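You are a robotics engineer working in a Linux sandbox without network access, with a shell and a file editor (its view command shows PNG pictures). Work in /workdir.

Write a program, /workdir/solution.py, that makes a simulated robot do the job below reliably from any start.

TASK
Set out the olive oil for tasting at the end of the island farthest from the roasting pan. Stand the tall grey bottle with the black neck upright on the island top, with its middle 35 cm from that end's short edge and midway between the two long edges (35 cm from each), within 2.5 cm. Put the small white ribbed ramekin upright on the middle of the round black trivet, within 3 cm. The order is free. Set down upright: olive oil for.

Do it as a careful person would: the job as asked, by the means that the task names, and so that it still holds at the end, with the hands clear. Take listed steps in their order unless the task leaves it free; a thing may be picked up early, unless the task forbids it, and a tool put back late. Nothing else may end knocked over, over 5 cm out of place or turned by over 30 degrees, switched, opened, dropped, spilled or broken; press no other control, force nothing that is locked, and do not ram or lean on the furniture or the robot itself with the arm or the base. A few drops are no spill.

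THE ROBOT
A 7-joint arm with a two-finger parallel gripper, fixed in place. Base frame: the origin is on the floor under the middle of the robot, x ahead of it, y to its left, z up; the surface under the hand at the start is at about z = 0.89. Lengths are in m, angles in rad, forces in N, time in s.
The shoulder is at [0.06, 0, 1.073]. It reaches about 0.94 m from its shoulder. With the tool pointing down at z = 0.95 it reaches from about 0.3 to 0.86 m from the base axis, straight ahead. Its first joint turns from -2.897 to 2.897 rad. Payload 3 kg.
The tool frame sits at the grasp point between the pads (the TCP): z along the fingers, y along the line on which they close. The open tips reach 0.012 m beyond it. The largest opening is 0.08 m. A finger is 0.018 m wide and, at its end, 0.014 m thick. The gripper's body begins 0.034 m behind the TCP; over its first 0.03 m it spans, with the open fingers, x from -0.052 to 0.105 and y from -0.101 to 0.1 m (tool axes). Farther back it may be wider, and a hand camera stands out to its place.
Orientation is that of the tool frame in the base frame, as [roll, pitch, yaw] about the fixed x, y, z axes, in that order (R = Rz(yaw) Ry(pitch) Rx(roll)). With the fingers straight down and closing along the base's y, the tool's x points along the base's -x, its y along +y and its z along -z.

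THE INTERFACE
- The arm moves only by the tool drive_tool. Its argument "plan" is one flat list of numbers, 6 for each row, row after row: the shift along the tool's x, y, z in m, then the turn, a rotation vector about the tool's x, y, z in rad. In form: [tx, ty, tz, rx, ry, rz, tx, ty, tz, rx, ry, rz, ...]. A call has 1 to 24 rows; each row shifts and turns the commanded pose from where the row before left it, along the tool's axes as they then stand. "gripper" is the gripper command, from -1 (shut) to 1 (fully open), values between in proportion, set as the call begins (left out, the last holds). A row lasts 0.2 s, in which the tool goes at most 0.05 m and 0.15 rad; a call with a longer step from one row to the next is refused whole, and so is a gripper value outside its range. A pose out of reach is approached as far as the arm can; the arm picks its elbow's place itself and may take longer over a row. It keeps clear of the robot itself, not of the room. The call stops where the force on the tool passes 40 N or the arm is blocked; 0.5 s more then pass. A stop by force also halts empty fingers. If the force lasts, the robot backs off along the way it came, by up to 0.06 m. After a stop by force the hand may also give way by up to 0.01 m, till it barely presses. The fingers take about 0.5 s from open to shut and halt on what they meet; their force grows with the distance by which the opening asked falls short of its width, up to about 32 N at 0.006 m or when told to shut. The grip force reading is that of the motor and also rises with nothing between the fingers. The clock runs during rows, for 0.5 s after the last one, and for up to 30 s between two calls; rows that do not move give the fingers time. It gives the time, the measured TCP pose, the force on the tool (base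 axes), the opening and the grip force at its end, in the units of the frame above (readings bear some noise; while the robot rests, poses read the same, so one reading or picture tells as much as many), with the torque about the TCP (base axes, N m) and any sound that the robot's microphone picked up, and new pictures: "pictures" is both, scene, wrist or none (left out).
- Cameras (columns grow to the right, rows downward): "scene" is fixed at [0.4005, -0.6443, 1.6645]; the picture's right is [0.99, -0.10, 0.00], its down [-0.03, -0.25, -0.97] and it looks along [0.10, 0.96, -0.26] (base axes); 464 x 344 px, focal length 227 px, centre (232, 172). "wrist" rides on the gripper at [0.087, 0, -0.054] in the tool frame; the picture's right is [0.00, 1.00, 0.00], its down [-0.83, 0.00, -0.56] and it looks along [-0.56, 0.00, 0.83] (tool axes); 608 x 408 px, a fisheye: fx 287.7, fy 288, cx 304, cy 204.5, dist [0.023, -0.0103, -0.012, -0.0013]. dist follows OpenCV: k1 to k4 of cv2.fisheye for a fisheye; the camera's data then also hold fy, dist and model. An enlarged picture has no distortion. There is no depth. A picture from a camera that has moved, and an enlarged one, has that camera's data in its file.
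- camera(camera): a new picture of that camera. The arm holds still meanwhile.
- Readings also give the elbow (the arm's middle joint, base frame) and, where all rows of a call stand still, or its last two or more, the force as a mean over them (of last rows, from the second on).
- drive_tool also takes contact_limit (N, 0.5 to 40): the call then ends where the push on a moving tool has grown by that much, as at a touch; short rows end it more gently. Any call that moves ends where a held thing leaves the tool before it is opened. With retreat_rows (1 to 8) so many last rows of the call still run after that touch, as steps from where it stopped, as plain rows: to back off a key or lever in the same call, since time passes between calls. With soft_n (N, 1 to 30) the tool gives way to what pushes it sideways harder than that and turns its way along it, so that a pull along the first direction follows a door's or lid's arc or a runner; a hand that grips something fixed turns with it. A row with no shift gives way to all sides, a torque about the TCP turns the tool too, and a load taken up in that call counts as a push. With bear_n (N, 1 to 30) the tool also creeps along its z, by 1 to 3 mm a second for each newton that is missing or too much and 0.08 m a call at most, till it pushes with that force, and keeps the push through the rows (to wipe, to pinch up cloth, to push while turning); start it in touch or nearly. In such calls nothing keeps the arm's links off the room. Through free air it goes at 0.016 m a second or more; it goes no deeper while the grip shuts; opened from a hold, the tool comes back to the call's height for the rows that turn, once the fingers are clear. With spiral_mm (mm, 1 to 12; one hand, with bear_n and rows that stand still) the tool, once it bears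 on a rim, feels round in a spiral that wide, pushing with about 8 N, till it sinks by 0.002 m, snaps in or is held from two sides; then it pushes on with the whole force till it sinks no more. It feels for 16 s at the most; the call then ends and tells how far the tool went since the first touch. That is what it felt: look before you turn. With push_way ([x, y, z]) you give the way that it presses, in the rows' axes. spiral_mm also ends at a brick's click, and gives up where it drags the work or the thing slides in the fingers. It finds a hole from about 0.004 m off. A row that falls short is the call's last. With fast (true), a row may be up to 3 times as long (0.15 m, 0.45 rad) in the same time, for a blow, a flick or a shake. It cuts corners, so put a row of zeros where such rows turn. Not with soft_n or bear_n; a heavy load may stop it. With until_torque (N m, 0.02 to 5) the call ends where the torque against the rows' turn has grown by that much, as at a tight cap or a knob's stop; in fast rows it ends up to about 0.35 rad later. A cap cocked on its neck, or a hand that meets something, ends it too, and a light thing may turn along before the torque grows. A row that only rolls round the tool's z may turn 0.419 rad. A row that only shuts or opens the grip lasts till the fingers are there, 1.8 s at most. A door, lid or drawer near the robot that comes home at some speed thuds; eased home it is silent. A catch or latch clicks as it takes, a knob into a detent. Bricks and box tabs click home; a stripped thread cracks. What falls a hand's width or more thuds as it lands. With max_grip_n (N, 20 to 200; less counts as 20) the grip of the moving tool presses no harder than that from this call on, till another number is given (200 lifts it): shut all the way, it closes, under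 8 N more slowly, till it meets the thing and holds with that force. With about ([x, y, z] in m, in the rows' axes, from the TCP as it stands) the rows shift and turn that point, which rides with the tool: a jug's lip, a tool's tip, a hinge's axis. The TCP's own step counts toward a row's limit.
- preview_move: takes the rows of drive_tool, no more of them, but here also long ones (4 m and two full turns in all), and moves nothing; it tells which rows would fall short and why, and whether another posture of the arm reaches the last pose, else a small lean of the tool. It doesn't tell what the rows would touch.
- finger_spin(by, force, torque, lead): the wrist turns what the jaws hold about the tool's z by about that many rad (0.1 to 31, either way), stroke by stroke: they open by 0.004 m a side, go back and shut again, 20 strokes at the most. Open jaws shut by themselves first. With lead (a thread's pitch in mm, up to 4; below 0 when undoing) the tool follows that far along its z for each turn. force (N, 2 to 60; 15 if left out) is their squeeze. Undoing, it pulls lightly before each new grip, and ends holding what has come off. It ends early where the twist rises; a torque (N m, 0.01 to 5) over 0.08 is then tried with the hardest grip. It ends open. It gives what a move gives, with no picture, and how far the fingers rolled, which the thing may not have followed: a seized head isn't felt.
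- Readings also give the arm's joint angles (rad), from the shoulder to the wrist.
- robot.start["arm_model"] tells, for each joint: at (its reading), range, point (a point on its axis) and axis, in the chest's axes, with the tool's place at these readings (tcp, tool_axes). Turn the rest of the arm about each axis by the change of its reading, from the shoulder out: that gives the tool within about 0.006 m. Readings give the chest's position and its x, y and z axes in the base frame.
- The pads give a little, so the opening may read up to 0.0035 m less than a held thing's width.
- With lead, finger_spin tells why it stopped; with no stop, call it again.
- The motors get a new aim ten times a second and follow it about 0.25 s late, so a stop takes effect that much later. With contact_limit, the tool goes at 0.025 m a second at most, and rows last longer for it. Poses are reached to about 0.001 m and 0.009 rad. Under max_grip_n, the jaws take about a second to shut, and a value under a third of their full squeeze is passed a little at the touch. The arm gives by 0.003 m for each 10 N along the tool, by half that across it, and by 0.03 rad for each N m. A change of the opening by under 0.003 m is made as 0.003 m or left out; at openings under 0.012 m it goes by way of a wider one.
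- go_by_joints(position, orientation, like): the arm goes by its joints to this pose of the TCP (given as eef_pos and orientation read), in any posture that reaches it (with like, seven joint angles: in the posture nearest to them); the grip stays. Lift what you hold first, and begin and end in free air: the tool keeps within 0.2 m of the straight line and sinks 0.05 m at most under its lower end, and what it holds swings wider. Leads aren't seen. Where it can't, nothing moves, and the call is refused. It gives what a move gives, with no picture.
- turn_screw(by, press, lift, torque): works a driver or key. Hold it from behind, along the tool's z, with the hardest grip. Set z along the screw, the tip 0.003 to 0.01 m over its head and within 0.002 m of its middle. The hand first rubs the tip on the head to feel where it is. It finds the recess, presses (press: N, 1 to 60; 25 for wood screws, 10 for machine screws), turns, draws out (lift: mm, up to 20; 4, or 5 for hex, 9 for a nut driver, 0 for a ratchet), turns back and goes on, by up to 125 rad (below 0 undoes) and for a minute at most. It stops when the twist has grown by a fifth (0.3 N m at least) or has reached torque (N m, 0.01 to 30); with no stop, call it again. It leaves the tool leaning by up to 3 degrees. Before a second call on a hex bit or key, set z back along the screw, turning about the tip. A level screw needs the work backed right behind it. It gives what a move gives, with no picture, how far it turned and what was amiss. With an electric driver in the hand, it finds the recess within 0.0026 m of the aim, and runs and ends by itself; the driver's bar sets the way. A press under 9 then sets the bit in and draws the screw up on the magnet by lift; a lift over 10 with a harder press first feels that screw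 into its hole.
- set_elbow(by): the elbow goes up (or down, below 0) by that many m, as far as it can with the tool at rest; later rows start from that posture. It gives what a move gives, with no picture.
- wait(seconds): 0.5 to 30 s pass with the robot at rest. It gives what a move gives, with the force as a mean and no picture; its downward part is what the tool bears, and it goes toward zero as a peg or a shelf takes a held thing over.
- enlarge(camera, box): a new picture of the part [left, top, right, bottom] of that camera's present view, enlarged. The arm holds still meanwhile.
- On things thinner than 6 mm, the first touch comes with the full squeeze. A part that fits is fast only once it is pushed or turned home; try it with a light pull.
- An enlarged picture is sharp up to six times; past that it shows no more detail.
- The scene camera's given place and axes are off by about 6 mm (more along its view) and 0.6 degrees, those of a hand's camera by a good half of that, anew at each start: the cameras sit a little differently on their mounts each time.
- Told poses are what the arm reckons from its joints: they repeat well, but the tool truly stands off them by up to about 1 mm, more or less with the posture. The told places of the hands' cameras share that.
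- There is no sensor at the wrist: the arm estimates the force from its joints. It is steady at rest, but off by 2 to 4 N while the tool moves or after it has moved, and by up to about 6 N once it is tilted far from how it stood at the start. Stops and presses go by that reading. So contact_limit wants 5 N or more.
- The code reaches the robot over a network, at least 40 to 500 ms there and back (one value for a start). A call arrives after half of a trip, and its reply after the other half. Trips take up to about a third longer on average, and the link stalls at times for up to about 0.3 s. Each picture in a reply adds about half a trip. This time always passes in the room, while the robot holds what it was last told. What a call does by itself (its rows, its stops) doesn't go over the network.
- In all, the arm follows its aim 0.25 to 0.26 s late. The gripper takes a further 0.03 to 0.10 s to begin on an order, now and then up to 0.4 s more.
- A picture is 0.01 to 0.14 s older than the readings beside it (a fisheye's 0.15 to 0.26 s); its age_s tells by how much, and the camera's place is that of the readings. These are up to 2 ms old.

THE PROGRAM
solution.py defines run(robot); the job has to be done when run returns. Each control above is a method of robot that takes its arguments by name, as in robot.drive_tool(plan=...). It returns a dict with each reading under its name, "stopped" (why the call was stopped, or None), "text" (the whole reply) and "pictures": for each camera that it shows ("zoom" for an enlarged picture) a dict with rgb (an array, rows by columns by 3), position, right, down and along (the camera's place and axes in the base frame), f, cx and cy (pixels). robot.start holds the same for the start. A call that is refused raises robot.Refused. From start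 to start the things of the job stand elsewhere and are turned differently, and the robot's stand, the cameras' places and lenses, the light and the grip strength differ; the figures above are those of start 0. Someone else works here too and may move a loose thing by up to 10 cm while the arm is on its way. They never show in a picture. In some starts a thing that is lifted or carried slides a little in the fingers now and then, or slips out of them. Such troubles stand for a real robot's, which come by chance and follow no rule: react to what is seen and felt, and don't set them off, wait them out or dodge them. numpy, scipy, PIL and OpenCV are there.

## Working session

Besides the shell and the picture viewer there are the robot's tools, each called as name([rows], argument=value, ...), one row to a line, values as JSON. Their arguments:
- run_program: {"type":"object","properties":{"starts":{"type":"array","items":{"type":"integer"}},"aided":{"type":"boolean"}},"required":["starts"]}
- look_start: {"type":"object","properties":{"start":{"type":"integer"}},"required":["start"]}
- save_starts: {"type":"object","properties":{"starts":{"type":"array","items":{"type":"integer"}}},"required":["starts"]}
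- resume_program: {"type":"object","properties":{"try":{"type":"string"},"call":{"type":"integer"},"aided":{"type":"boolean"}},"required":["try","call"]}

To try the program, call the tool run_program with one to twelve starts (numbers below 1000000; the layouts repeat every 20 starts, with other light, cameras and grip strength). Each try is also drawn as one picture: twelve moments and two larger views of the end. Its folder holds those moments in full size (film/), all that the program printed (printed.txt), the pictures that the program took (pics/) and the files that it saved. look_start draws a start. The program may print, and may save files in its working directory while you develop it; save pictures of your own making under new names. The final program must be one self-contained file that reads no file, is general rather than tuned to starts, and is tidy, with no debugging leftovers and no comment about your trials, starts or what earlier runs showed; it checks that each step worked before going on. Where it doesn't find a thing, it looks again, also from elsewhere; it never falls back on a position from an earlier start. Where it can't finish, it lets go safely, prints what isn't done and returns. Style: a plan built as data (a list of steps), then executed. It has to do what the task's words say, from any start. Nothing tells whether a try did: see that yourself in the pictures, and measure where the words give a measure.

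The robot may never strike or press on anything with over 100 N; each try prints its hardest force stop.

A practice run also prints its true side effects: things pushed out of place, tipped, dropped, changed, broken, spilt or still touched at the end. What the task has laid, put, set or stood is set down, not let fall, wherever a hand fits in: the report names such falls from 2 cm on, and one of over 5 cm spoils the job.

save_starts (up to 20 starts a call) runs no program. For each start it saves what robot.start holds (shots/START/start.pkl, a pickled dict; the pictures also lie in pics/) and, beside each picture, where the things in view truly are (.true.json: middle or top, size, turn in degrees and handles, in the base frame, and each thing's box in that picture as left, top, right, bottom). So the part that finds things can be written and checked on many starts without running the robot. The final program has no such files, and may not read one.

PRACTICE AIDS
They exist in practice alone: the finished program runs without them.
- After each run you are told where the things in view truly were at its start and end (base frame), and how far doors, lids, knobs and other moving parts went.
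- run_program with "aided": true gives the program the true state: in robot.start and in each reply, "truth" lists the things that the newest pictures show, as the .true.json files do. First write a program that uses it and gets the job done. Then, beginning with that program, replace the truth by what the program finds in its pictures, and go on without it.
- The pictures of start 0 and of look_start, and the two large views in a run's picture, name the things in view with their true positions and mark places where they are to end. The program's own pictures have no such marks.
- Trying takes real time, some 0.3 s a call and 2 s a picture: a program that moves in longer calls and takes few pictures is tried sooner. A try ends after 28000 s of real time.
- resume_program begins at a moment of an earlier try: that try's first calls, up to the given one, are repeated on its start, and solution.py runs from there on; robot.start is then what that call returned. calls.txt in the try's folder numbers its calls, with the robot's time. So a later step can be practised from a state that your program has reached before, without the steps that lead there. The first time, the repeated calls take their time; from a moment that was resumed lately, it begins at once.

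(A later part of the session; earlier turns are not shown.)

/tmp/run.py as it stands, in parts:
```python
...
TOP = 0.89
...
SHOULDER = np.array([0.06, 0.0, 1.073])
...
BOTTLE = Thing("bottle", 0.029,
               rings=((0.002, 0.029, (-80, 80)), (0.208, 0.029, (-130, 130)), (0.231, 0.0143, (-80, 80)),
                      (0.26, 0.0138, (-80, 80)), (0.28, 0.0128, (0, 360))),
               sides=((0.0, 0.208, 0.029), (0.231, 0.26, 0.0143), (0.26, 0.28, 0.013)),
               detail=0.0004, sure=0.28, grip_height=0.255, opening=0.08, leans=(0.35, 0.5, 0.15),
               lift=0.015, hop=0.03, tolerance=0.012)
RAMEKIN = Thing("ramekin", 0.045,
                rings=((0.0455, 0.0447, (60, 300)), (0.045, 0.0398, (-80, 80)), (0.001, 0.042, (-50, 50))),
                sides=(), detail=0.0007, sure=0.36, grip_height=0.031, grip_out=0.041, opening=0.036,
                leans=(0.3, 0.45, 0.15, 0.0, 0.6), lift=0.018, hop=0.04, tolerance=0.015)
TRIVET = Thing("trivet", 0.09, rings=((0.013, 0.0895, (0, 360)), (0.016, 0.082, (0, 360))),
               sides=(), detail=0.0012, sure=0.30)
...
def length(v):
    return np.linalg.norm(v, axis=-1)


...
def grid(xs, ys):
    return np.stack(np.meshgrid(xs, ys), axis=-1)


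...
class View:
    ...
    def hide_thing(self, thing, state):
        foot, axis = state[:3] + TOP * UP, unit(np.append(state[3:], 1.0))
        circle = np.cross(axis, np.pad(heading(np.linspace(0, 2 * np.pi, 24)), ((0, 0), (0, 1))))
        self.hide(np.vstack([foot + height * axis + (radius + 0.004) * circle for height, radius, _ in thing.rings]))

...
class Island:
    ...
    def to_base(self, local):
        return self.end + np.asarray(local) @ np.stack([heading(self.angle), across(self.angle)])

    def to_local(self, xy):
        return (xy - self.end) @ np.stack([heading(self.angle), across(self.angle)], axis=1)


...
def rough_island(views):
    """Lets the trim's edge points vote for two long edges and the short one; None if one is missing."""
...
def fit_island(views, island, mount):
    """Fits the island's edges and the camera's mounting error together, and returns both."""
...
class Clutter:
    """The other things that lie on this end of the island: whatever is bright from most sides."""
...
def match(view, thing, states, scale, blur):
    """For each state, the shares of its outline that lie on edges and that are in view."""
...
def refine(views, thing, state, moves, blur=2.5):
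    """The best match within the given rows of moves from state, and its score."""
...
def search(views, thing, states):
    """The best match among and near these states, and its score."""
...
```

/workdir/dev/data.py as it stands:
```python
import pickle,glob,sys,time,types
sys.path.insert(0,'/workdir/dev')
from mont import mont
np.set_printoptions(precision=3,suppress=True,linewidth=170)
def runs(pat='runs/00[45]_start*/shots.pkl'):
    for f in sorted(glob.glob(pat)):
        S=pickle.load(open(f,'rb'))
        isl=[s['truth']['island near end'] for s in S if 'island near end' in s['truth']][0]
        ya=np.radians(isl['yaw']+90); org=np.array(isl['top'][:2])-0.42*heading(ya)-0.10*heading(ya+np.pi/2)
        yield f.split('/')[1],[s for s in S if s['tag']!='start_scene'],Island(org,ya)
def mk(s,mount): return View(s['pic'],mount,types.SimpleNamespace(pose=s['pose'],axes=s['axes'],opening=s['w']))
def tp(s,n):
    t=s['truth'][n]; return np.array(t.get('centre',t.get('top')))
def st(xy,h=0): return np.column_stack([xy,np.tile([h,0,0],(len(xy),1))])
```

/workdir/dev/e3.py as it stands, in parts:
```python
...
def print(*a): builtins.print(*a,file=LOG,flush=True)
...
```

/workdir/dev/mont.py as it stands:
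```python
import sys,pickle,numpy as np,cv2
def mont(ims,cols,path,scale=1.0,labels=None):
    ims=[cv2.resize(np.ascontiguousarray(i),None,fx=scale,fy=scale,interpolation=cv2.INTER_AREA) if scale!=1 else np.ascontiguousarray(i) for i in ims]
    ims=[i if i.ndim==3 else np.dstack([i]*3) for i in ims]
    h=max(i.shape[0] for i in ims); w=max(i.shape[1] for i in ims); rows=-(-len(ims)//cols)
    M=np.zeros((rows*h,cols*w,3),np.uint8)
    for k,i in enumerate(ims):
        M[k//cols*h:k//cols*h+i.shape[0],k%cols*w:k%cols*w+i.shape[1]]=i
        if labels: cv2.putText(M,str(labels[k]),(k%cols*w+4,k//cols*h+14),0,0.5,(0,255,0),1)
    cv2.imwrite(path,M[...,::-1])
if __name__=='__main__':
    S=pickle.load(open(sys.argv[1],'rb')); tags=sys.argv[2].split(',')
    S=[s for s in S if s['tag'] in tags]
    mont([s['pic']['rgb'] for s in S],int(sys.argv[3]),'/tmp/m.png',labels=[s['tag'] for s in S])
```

View /tmp/m.png

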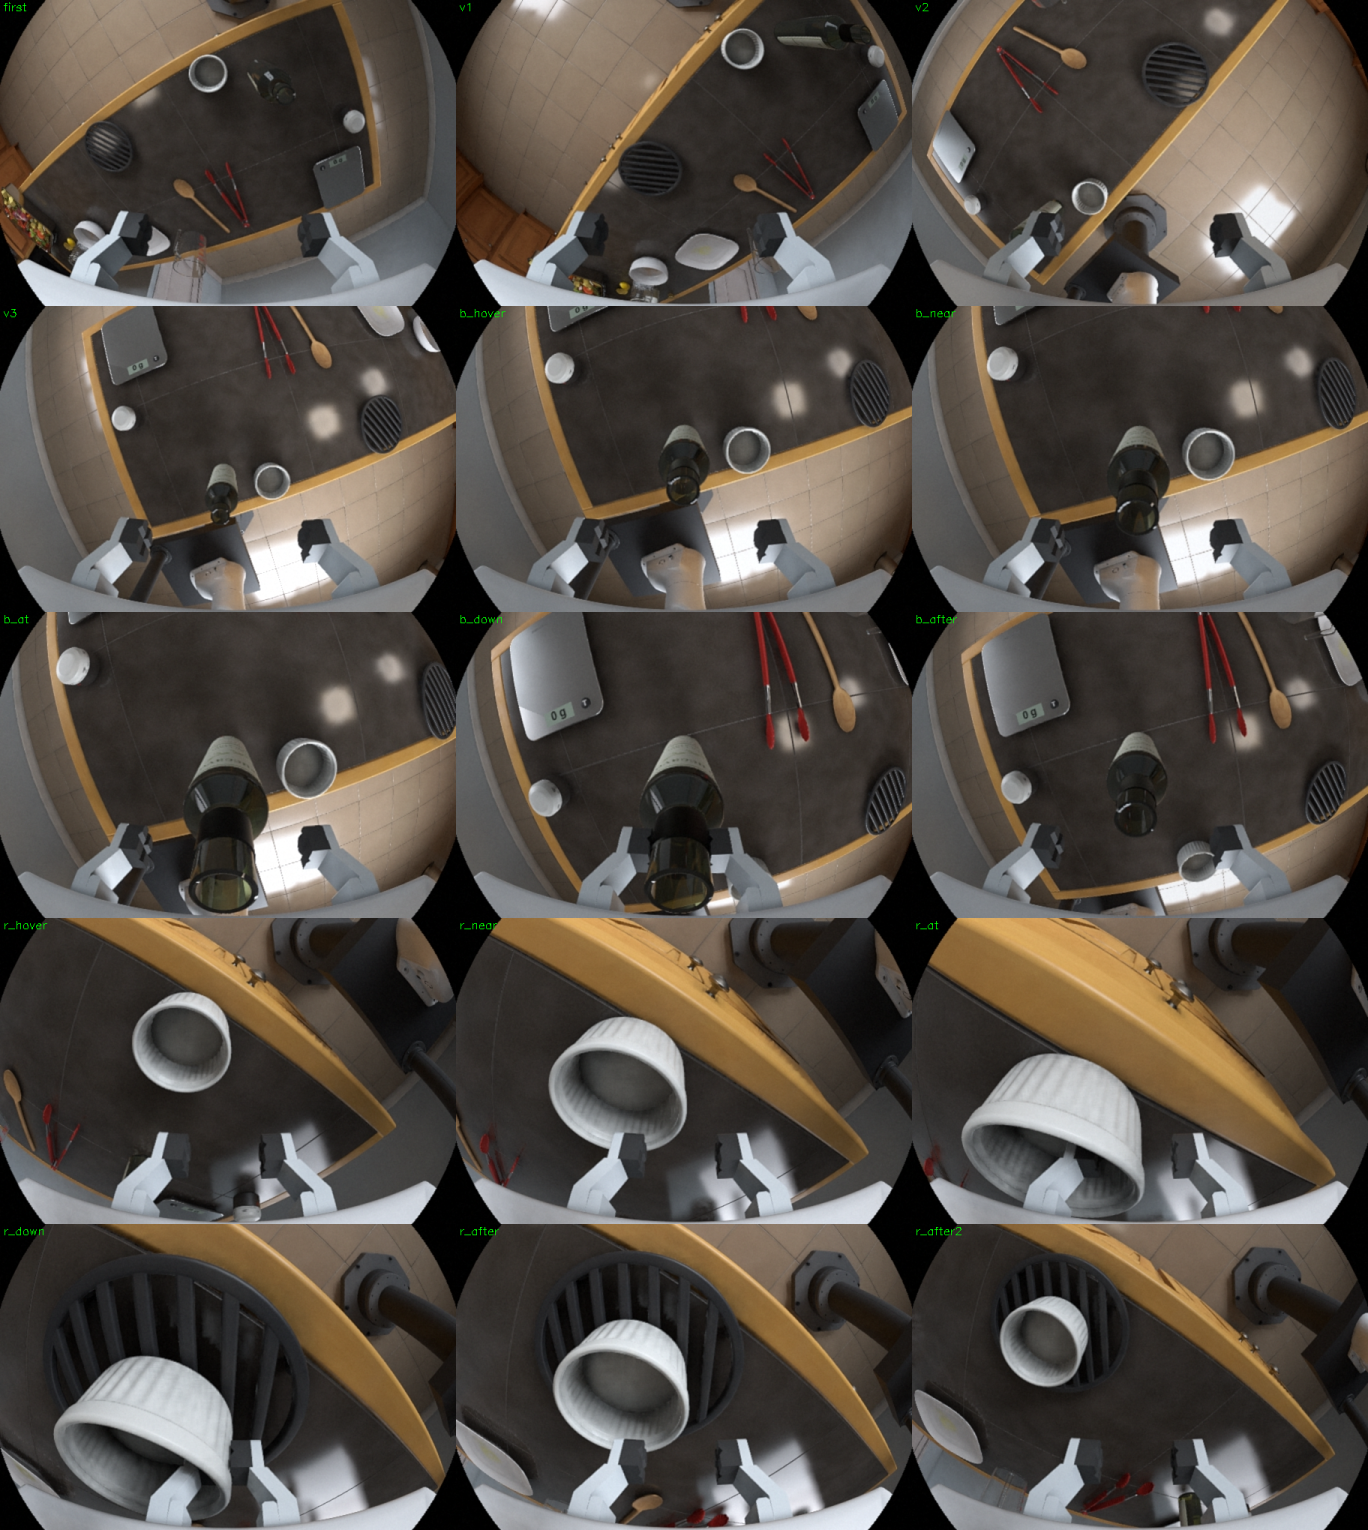

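```bash
cd /workdir && cat > /tmp/t.py <<'EOF'
ims=[]
for name,S,isl in runs():
    t0=time.time()
    mount=np.zeros(6)
    shots=[s for s in S if s['tag'] in('start_wrist','first','v1','v2','v3')]
    V=[mk(s,mount) for s in shots]
    r1=rough_island(V[:2])
    r=rough_island(V)
    for _ in range(2): r,mount[:]=fit_island(V,r,mount)
    t1=time.time()
    cand=st(r.to_base(grid(np.arange(0.03,1.15,0.005),np.arange(-0.33,0.33,0.005))).reshape(-1,2))
    cand=cand[length(cand[:,:2]-SHOULDER[:2])<1.0]
    out=[]; found={}
    for th,n in((TRIVET,'trivet'),(RAMEKIN,'ramekin'),(BOTTLE,'olive oil bottle')):
        s,q=search(V,th,cand)
        tr=tp(shots[-1],n)
        s2,q2=search(V,th,cand[length(cand[:,:2]-tr[:2])>0.04])
        out.append(f"{th.name} err {1000*length(s[:2]-tr[:2]):.1f} q {q:.2f} false {q2:.2f}")
        found[th]=s
    t2=time.time()
    for v in V:
        for th,s in found.items(): v.hide_thing(th,s)
    C=Clutter(V,r)
    print(name,'first' , None if r1 is None else np.round(1000*(r1.to_base([.35,0])-isl.to_base([.35,0]))),'goal err',np.round(1000*(r.to_base([.35,0])-isl.to_base([.35,0])),1),out,'pan',C.holds_pan,f"t {t1-t0:.1f} {(t2-t1)/2:.1f}")
    im=np.dstack([np.clip(C.distances*2000,0,255).astype(np.uint8)]*3)
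    for th,s in found.items():
        c=np.rint((r.to_local(s[:2])+[0,.35])/C.CELL).astype(int); cv2.circle(im,(int(c[0]),int(c[1])),int(th.radius/C.CELL),(255,0,0),1)
    cv2.circle(im,(70,70),6,(0,160,0),1)
    ims.append(im[::-1])
mont(ims,3,'/tmp/m.png',scale=2)
EOF
cat dev/part1.py dev/data.py /tmp/t.py > /tmp/run.py && python /tmp/run.py
```

```text
004_start2 first [4. 0.] goal err [-0.3 -0.9] ['trivet err 2.2 q 0.46 false 0.19', 'ramekin err 1.5 q 0.59 false 0.26', 'bottle err 0.6 q 0.37 false 0.13'] pan False t 0.8 3.6
004_start9 first [14. -8.] goal err [ 2.9 -0.4] ['trivet err 3.5 q 0.43 false 0.21', 'ramekin err 2.1 q 0.55 false 0.24', 'bottle err 2.8 q 0.41 false 0.16'] pan False t 0.4 3.8
005_start0 first [8. 0.] goal err [3.2 0.4] ['trivet err 1.5 q 0.41 false 0.22', 'ramekin err 1.1 q 0.60 false 0.25', 'bottle err 1.7 q 0.42 false 0.11'] pan False t 0.6 4.0
005_start1 first [-8.  8.] goal err [1.8 0.4] ['trivet err 2.3 q 0.52 false 0.22', 'ramekin err 0.9 q 0.58 false 0.21', 'bottle err 0.3 q 0.45 false 0.11'] pan False t 0.4 3.8
005_start12 first [ 1. -5.] goal err [-0.9 -2.8] ['trivet err 3.5 q 0.46 false 0.23', 'ramekin err 1.1 q 0.61 false 0.26', 'bottle err 2.5 q 0.40 false 0.13'] pan False t 0.5 4.6
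005_start15 first [-2.  2.] goal err [0.6 0.8] ['trivet err 2.5 q 0.44 false 0.19', 'ramekin err 1.3 q 0.66 false 0.28', 'bottle err 1.7 q 0.46 false 0.12'] pan False t 0.4 4.1
005_start16 first [ 6. -8.] goal err [1.7 1.3] ['trivet err 1.7 q 0.41 false 0.19', 'ramekin err 1.5 q 0.55 false 0.29', 'bottle err 1.8 q 0.39 false 0.17'] pan False t 0.4 3.8
005_start19 first [-4.  0.] goal err [ 2.7 -0.4] ['trivet err 3.5 q 0.47 false 0.21', 'ramekin err 2.4 q 0.60 false 0.22', 'bottle err 1.3 q 0.40 false 0.14'] pan False t 0.4 3.8
005_start3 first [8. 2.] goal err [1.6 0.1] ['trivet err 2.4 q 0.41 false 0.20', 'ramekin err 2.1 q 0.56 false 0.26', 'bottle err 3.3 q 0.29 false 0.15'] pan False t 0.4 3.9
005_start5 first [0. 0.] goal err [4.  1.4] ['trivet err 1.7 q 0.40 false 0.24', 'ramekin err 2.6 q 0.54 false 0.24', 'bottle err 2.6 q 0.45 false 0.13'] pan False t 0.5 4.1
005_start6 first [-2. 14.] goal err [0.7 3. ] ['trivet err 3.5 q 0.41 false 0.22', 'ramekin err 1.6 q 0.65 false 0.22', 'bottle err 0.9 q 0.43 false 0.12'] pan False t 0.6 3.4
005_start7 first [6. 2.] goal err [0.8 0.7] ['trivet err 3.1 q 0.41 false 0.19', 'ramekin err 3.0 q 0.51 false 0.23', 'bottle err 1.6 q 0.37 false 0.14'] pan False t 0.4 4.1
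```

View /tmp/m.png

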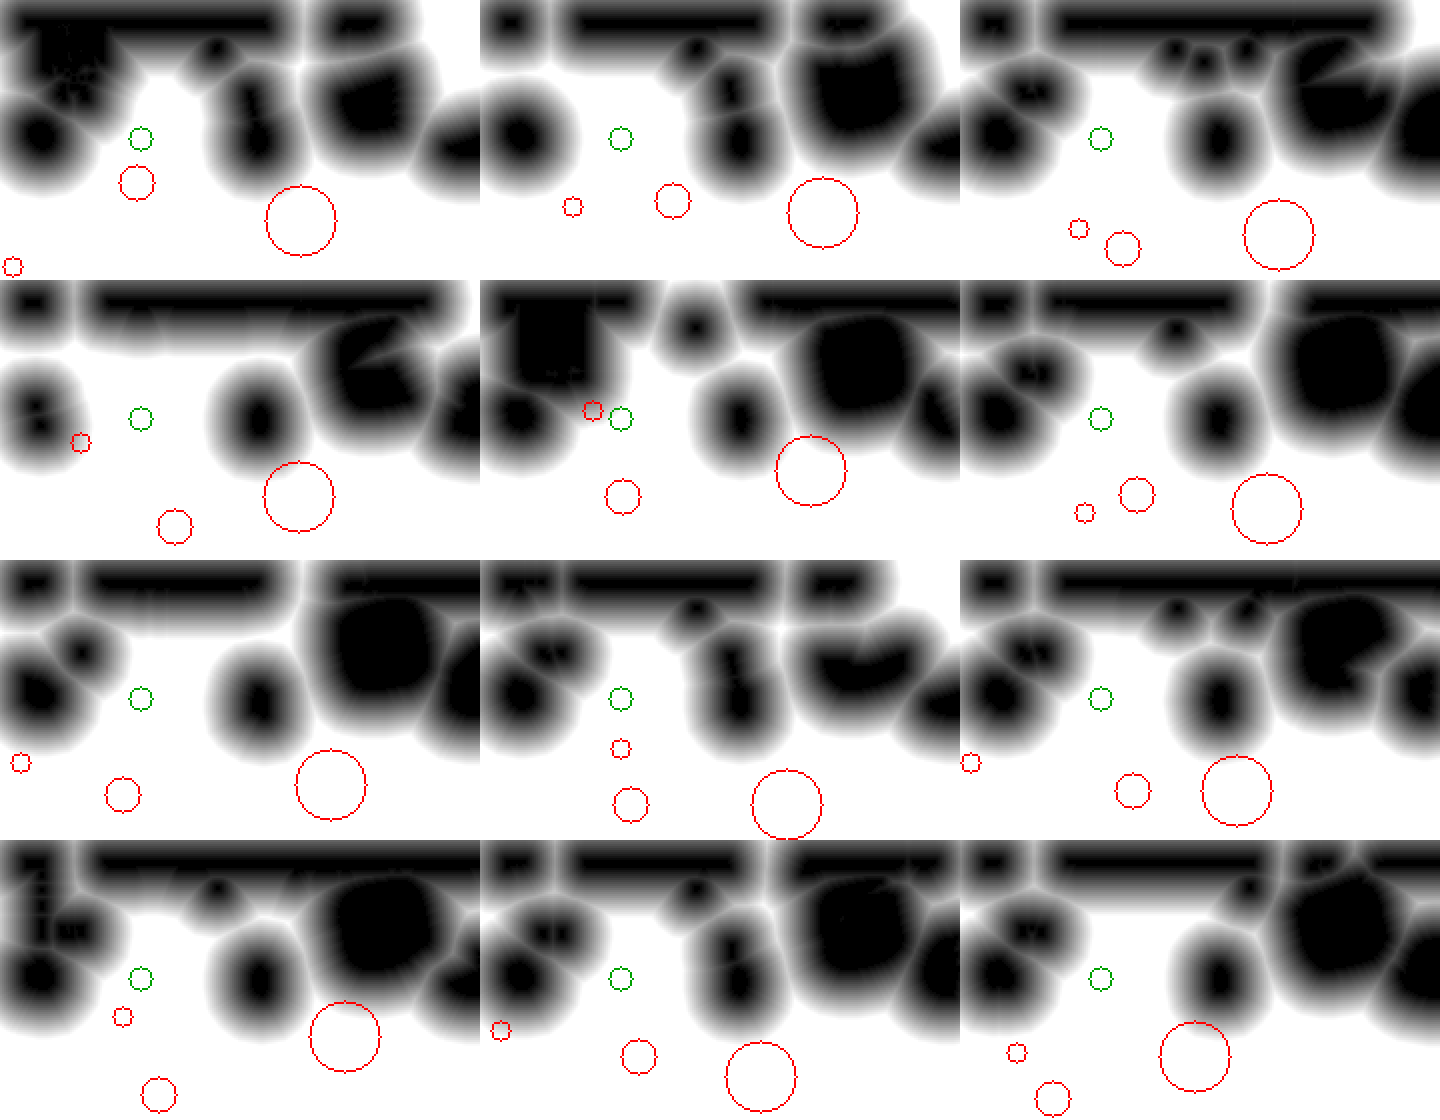

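```bash
cd /workdir && python - <<'EOF'
import pickle,json,glob,numpy as np
for k in range(20):
    s=pickle.load(open(f'shots/{k}/start.pkl','rb'))
    T={}
    for f in glob.glob(f'shots/{k}/**/*.true.json',recursive=True):
        d=json.load(open(f))
        for t in (d if isinstance(d,list) else d.get('things',[])): T[t['name']]=t.get('centre',t.get('top'))
    print(k,s['eef_pos'],s['orientation'],{n[:6]:v[:2] for n,v in T.items()})
EOF
grep -h "grasp\|moved" runs/00[45]*/log.txt
```

```text
0 [0.2516, 0.4529, 1.2662] [3.141, 0.0, -3.141] {'olive ': [0.195, 0.435], 'island': [0.32, 0.76], 'rameki': [0.307, 0.383], 'trivet': [0.697, 0.421]}
1 [0.2066, 0.3343, 1.2663] [3.141, 0.0, 3.141] {'olive ': [0.1, 0.599], 'island': [0.32, 0.76], 'rameki': [0.337, 0.393], 'trivet': [0.644, 0.464]}
2 [-0.0472, 0.3743, 1.2169] [-3.14, 0.0, -3.142] {'olive ': [0.03, 0.341], 'island': [0.42, 0.76], 'rameki': [0.342, 0.549], 'trivet': [0.75, 0.455], 'dial': [0.1, 0.66], 'kitche': [0.1, 0.66]}
3 [0.2997, 0.3364, 1.1703] [3.14, 0.0, -3.142] {'olive ': [0.022, 0.5], 'island': [0.42, 0.76], 'rameki': [0.429, 0.428], 'trivet': [0.687, 0.429], 'dial': [0.1, 0.66]}
4 [-0.0495, 0.3914, 1.2639] [-3.141, 0.0, 3.141] {'olive ': [0.228, 0.619], 'island': [0.42, 0.76], 'rameki': [0.325, 0.459], 'trivet': [0.686, 0.49], 'dial': [0.1, 0.66]}
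5 [0.3029, 0.3388, 1.2407] [3.141, 0.0, -3.14] {'olive ': [0.205, 0.564], 'island': [0.32, 0.76], 'rameki': [0.294, 0.371], 'trivet': [0.764, 0.516]}
6 [0.0341, 0.5158, 1.2615] [3.14, 0.0, 3.14] {'olive ': [-0.001, 0.585], 'island': [0.37, 0.81], 'rameki': [0.349, 0.515], 'trivet': [0.655, 0.466], 'dial': [0.05, 0.71], 'kitche': [0.05, 0.71]}
7 [0.1855, 0.5282, 1.2436] [3.142, 0.0, -3.142] {'olive ': [0.089, 0.426], 'island': [0.37, 0.71], 'rameki': [0.181, 0.309], 'trivet': [0.534, 0.419], 'dial': [0.05, 0.61], 'kitche': [0.175, 0.734]}
8 [-0.1066, 0.4738, 1.2376] [3.14, 0.0, 3.141] {'olive ': [0.154, 0.625], 'island': [0.37, 0.76], 'rameki': [0.294, 0.507], 'trivet': [0.546, 0.459], 'dial': [0.05, 0.66], 'kitche': [0.05, 0.66]}
9 [-0.0495, 0.4074, 1.2453] [3.14, -0.002, -3.141] {'olive ': [0.179, 0.489], 'island': [0.37, 0.76], 'rameki': [0.432, 0.507], 'trivet': [0.806, 0.474], 'dial': [0.05, 0.66], 'kitche': [0.05, 0.66]}
10 [0.4203, 0.269, 1.1795] [3.14, -0.003, -3.14] {'olive ': [0.111, 0.62], 'island': [0.32, 0.71], 'rameki': [0.336, 0.487], 'trivet': [0.62, 0.383]}
11 [0.0504, 0.4393, 1.1805] [-3.141, 0.0, 3.142] {'olive ': [0.11, 0.394], 'island': [0.37, 0.71], 'rameki': [0.324, 0.441], 'trivet': [0.513, 0.405], 'dial': [0.05, 0.61], 'kitche': [0.175, 0.734]}
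12 [0.2619, 0.4099, 1.213] [-3.141, 0.0, 3.141] {'olive ': [0.431, 0.598], 'island': [0.587, 0.559], 'rameki': [0.334, 0.393], 'trivet': [0.714, 0.106], 'dial': [0.29, 0.714], 'kitche': [0.29, 0.714]}
13 [0.3462, 0.3988, 1.2544] [3.14, 0.002, 3.141] {'olive ': [0.054, 0.498], 'island': [0.42, 0.71], 'rameki': [0.266, 0.5], 'trivet': [0.567, 0.441]}
14 [0.2725, 0.3622, 1.1745] [-3.142, 0.0, 3.142] {'olive ': [0.016, 0.485], 'island': [0.32, 0.71], 'rameki': [0.329, 0.466], 'trivet': [0.701, 0.488], 'dial': [0.0, 0.61]}
15 [0.3638, 0.1308, 1.165] [-3.14, -0.002, 3.141] {'olive ': [0.258, 0.372], 'island': [0.37, 0.71], 'rameki': [0.393, 0.421], 'trivet': [0.714, 0.384]}
16 [0.4811, 0.1331, 1.1889] [-3.141, 0.0, 3.141] {'olive ': [0.004, 0.5], 'rameki': [0.259, 0.42], 'trivet': [0.776, 0.444]}
17 [0.0145, 0.4611, 1.2657] [3.14, -0.002, -3.141] {'olive ': [0.198, 0.499], 'island': [0.42, 0.76], 'rameki': [0.439, 0.436], 'trivet': [0.628, 0.488], 'dial': [0.1, 0.66], 'kitche': [0.1, 0.66]}
18 [0.4872, 0.2257, 1.1623] [3.14, 0.0, 3.142] {'olive ': [0.029, 0.52], 'island': [0.37, 0.76], 'rameki': [0.367, 0.512], 'trivet': [0.712, 0.444]}
19 [0.1392, 0.3715, 1.204] [-3.142, 0.0, -3.141] {'olive ': [0.353, 0.537], 'island': [0.42, 0.76], 'rameki': [0.377, 0.395], 'trivet': [0.762, 0.397], 'dial': [0.1, 0.66], 'kitche': [0.1, 0.66]}
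bottle grasp 0.35 3.141592653589793
ramekin grasp [0.54  0.184 0.073 1.2   0.    1.    1.6  ]
bottle grasp 0.35 3.141592653589793
ramekin grasp [0.539 0.179 0.09  1.4   0.    1.    1.6  ]
bottle grasp 0.35 3.141592653589793
ramekin grasp [0.54  0.089 0.172 0.8   0.    1.    1.6  ]
ramekin grasp [0.539 0.097 0.172 1.    0.    1.    1.6  ]
moved
moved
bottle grasp 0.35 3.141592653589793
ramekin grasp [0.54  0.116 0.078 1.2   0.    1.    1.6  ]
bottle grasp 0.35 3.141592653589793
ramekin grasp [0.504 0.143 0.029 2.    0.3   1.    2.6  ]
bottle grasp 0.35 3.141592653589793
ramekin grasp [0.54  0.169 0.031 1.2   0.    1.    1.6  ]
bottle grasp 0.35 3.141592653589793
bottle grasp 0.35 3.141592653589793
bottle grasp 0.35 3.141592653589793
ramekin grasp [0.539 0.149 0.077 1.4   0.    1.    1.6  ]
bottle grasp 0.35 3.141592653589793
ramekin grasp [0.48  0.197 0.043 2.4   0.6   1.    2.8  ]
ramekin grasp [0.479 0.201 0.043 2.6   0.6   1.    2.8  ]
bottle grasp 0.35 3.141592653589793
ramekin grasp [0.54  0.104 0.081 1.2   0.    1.    1.6  ]
bottle grasp 0.35 3.141592653589793
bottle grasp 0.35 3.141592653589793
ramekin grasp [0.539 0.15  0.201 1.2   0.    1.    1.6  ]
```

```bash
cd /workdir && cat > /tmp/t.py <<'EOF'
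M=pickle.load(open('/tmp/mounts.pkl','rb'))
NEAR=grid(*[np.arange(-0.115,0.116,0.005)]*2).reshape(-1,2); NEAR=NEAR[length(NEAR)<0.116]
R=[]
for name,S,isl in runs():
    mount=M[name] if name in M else None
    if isinstance(mount,tuple): mount=mount[0]
    for s in S:
        if s['tag'] in('start_wrist',): continue
        v=mk(s,mount)
        held={'b':BOTTLE,'r':RAMEKIN}.get(s['tag'][0]) if s['tag'][2:] in('grip','lift','carry','down') else None
        names={BOTTLE:'olive oil bottle',RAMEKIN:'ramekin',TRIVET:'trivet'}
        def state(th):
            t=s['truth'][names[th]]
            h=0 if th is TRIVET else t['foot_top_z'][0]-TOP
            return np.array([*tp(s,names[th])[:2],h,0,0])
        if not all(n in s['truth'] for n in names.values()): continue
        if held: v.hide_thing(held,state(held))
        for th in names:
            if th is held: continue
            tr=state(th)
            seen=match(v,th,tr[None],1,2.5)[1,0]
            a,q=refine([v],th,tr,0.006*np.eye(5)[:2])
            far=NEAR[length(NEAR)>0.03]
            b,q2=search([v],th,st(tr[:2]+far,tr[2]))
            R.append((name,s['tag'],th.name,seen,q,q2,length(a[:2]-tr[:2]),length(b[:2]-tr[:2])))
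pickle.dump(R,open('/tmp/R.pkl','wb'))
EOF
python -c "
import pickle; M=pickle.load(open('/tmp/mounts.pkl','rb')); print(list(M.items())[:1])"
cat dev/part1.py dev/data.py /tmp/t.py > /tmp/run.py && time python /tmp/run.py && python - <<'EOF'
import pickle,numpy as np
R=pickle.load(open('/tmp/R.pkl','rb'))
np.set_printoptions(precision=2,suppress=True,linewidth=150)
for th in('bottle','ramekin','trivet'):
    for lo,hi in((0,.1),(.1,.3),(.3,.5),(.5,.7),(.7,.9),(.9,1.1)):
        r=[x for x in R if x[2]==th and lo<=x[3]<hi]
        if r: print(th,lo,hi,len(r),'true',np.percentile([x[4] for x in r],[0,5,50]),'false',np.percentile([x[5] for x in r],[50,95,100]),'err mm',1000*np.percentile([x[6] for x in r],[50,95,100]))
for th,tags in(('bottle',['b_hover','b_near','b_at','b_after']),('ramekin',['r_hover','r_near','r_at','r_after','r_after2']),('trivet',['r_down','r_after','r_after2'])):
    for tag in tags:
        r=[x for x in R if x[2]==th and x[1]==tag and x[3]>0.2]
        print(th,tag,len(r),'seen',np.percentile([x[3] for x in r],[0,50]),'true',np.percentile([x[4] for x in r],[0,10,50]),'false',np.percentile([x[5] for x in r],[50,95,100]),'err mm',1000*np.percentile([x[6] for x in r],[50,95,100]))
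EOF
```

```text
[('004_start2', (array([ 0.00272071, -0.00132769, -0.00160274, -0.00219191, -0.00033234,
       -0.00071592]), array([ 0.00272071, -0.00132769, -0.00160274, -0.00219191, -0.00033234,
       -0.00071592])))]
bottle 0 0.1 175 true [0. 0. 0.] false [0.06 0.17 0.25] err mm [ 0.   11.64 14.29]
bottle 0.1 0.3 30 true [0.16 0.17 0.23] false [0.17 0.25 0.32] err mm [ 5.53 11.33 12.21]
bottle 0.3 0.5 4 true [0.29 0.3  0.37] false [0.22 0.27 0.27] err mm [2.63 7.65 8.34]
bottle 0.5 0.7 1 true [0.34 0.34 0.34] false [0.29 0.29 0.29] err mm [8.56 8.56 8.56]
bottle 0.7 0.9 4 true [0.28 0.29 0.38] false [0.22 0.3  0.31] err mm [3.07 3.49 3.57]
bottle 0.9 1.1 100 true [0.3  0.36 0.4 ] false [0.17 0.24 0.27] err mm [1.7  3.25 5.38]
ramekin 0 0.1 44 true [0. 0. 0.] false [0.11 0.33 0.35] err mm [ 0.   12.86 13.84]
ramekin 0.1 0.3 5 true [0.29 0.29 0.32] false [0.23 0.36 0.37] err mm [3.39 5.46 5.77]
ramekin 0.3 0.5 12 true [0.38 0.38 0.41] false [0.23 0.27 0.3 ] err mm [2.72 3.81 4.12]
ramekin 0.5 0.7 16 true [0.35 0.38 0.46] false [0.26 0.32 0.36] err mm [2.25 3.35 3.61]
ramekin 0.7 0.9 62 true [0.28 0.32 0.46] false [0.21 0.33 0.36] err mm [1.76 2.89 3.8 ]
ramekin 0.9 1.1 166 true [0.03 0.37 0.53] false [0.23 0.3  0.46] err mm [2.41 5.22 8.03]
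trivet 0 0.1 120 true [0. 0. 0.] false [0.02 0.19 0.24] err mm [ 0.   12.   13.84]
trivet 0.1 0.3 32 true [0.17 0.18 0.31] false [0.25 0.3  0.3 ] err mm [5.73 9.33 9.87]
trivet 0.3 0.5 60 true [0.29 0.32 0.37] false [0.3  0.38 0.42] err mm [ 5.64  8.84 10.47]
trivet 0.5 0.7 53 true [0.26 0.3  0.36] false [0.26 0.42 0.44] err mm [ 3.2   8.58 11.5 ]
trivet 0.7 0.9 30 true [0.27 0.29 0.4 ] false [0.31 0.41 0.45] err mm [ 5.25  9.62 11.48]
trivet 0.9 1.1 125 true [0.26 0.32 0.39] false [0.21 0.37 0.42] err mm [ 3.61  8.48 10.54]
bottle b_hover 18 seen [1. 1.] true [0.38 0.38 0.42] false [0.17 0.24 0.25] err mm [1.34 3.04 3.3 ]
bottle b_near 18 seen [1. 1.] true [0.37 0.4  0.43] false [0.16 0.19 0.21] err mm [1.72 3.14 3.25]
bottle b_at 18 seen [0.91 0.93] true [0.36 0.37 0.39] false [0.21 0.24 0.25] err mm [1.54 3.7  3.89]
bottle b_after 18 seen [1. 1.] true [0.37 0.38 0.41] false [0.16 0.21 0.22] err mm [1.61 2.95 3.19]
ramekin r_hover 15 seen [0.84 1.  ] true [0.34 0.35 0.42] false [0.15 0.19 0.23] err mm [1.43 3.57 3.65]
ramekin r_near 19 seen [0.54 0.88] true [0.03 0.32 0.41] false [0.17 0.23 0.46] err mm [1.67 3.41 7.84]
ramekin r_at 15 seen [0.69 0.73] true [0.35 0.4  0.5 ] false [0.21 0.24 0.28] err mm [2.02 3.19 3.8 ]
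ramekin r_after 15 seen [0.81 0.89] true [0.33 0.33 0.42] false [0.23 0.29 0.33] err mm [1.76 2.53 3.08]
ramekin r_after2 15 seen [1. 1.] true [0.34 0.36 0.41] false [0.19 0.21 0.22] err mm [2.45 5.42 6.41]
trivet r_down 12 seen [0.45 0.62] true [0.31 0.31 0.33] false [0.21 0.32 0.33] err mm [2.37 4.9  4.99]
trivet r_after 13 seen [0.66 0.91] true [0.32 0.32 0.36] false [0.22 0.26 0.28] err mm [2.15 3.84 4.01]
trivet r_after2 13 seen [0.68 1.  ] true [0.26 0.28 0.34] false [0.16 0.2  0.24] err mm [2.83 4.47 5.67]
real	1m41.729s
user	1m33.261s
sys	0m1.243s
```

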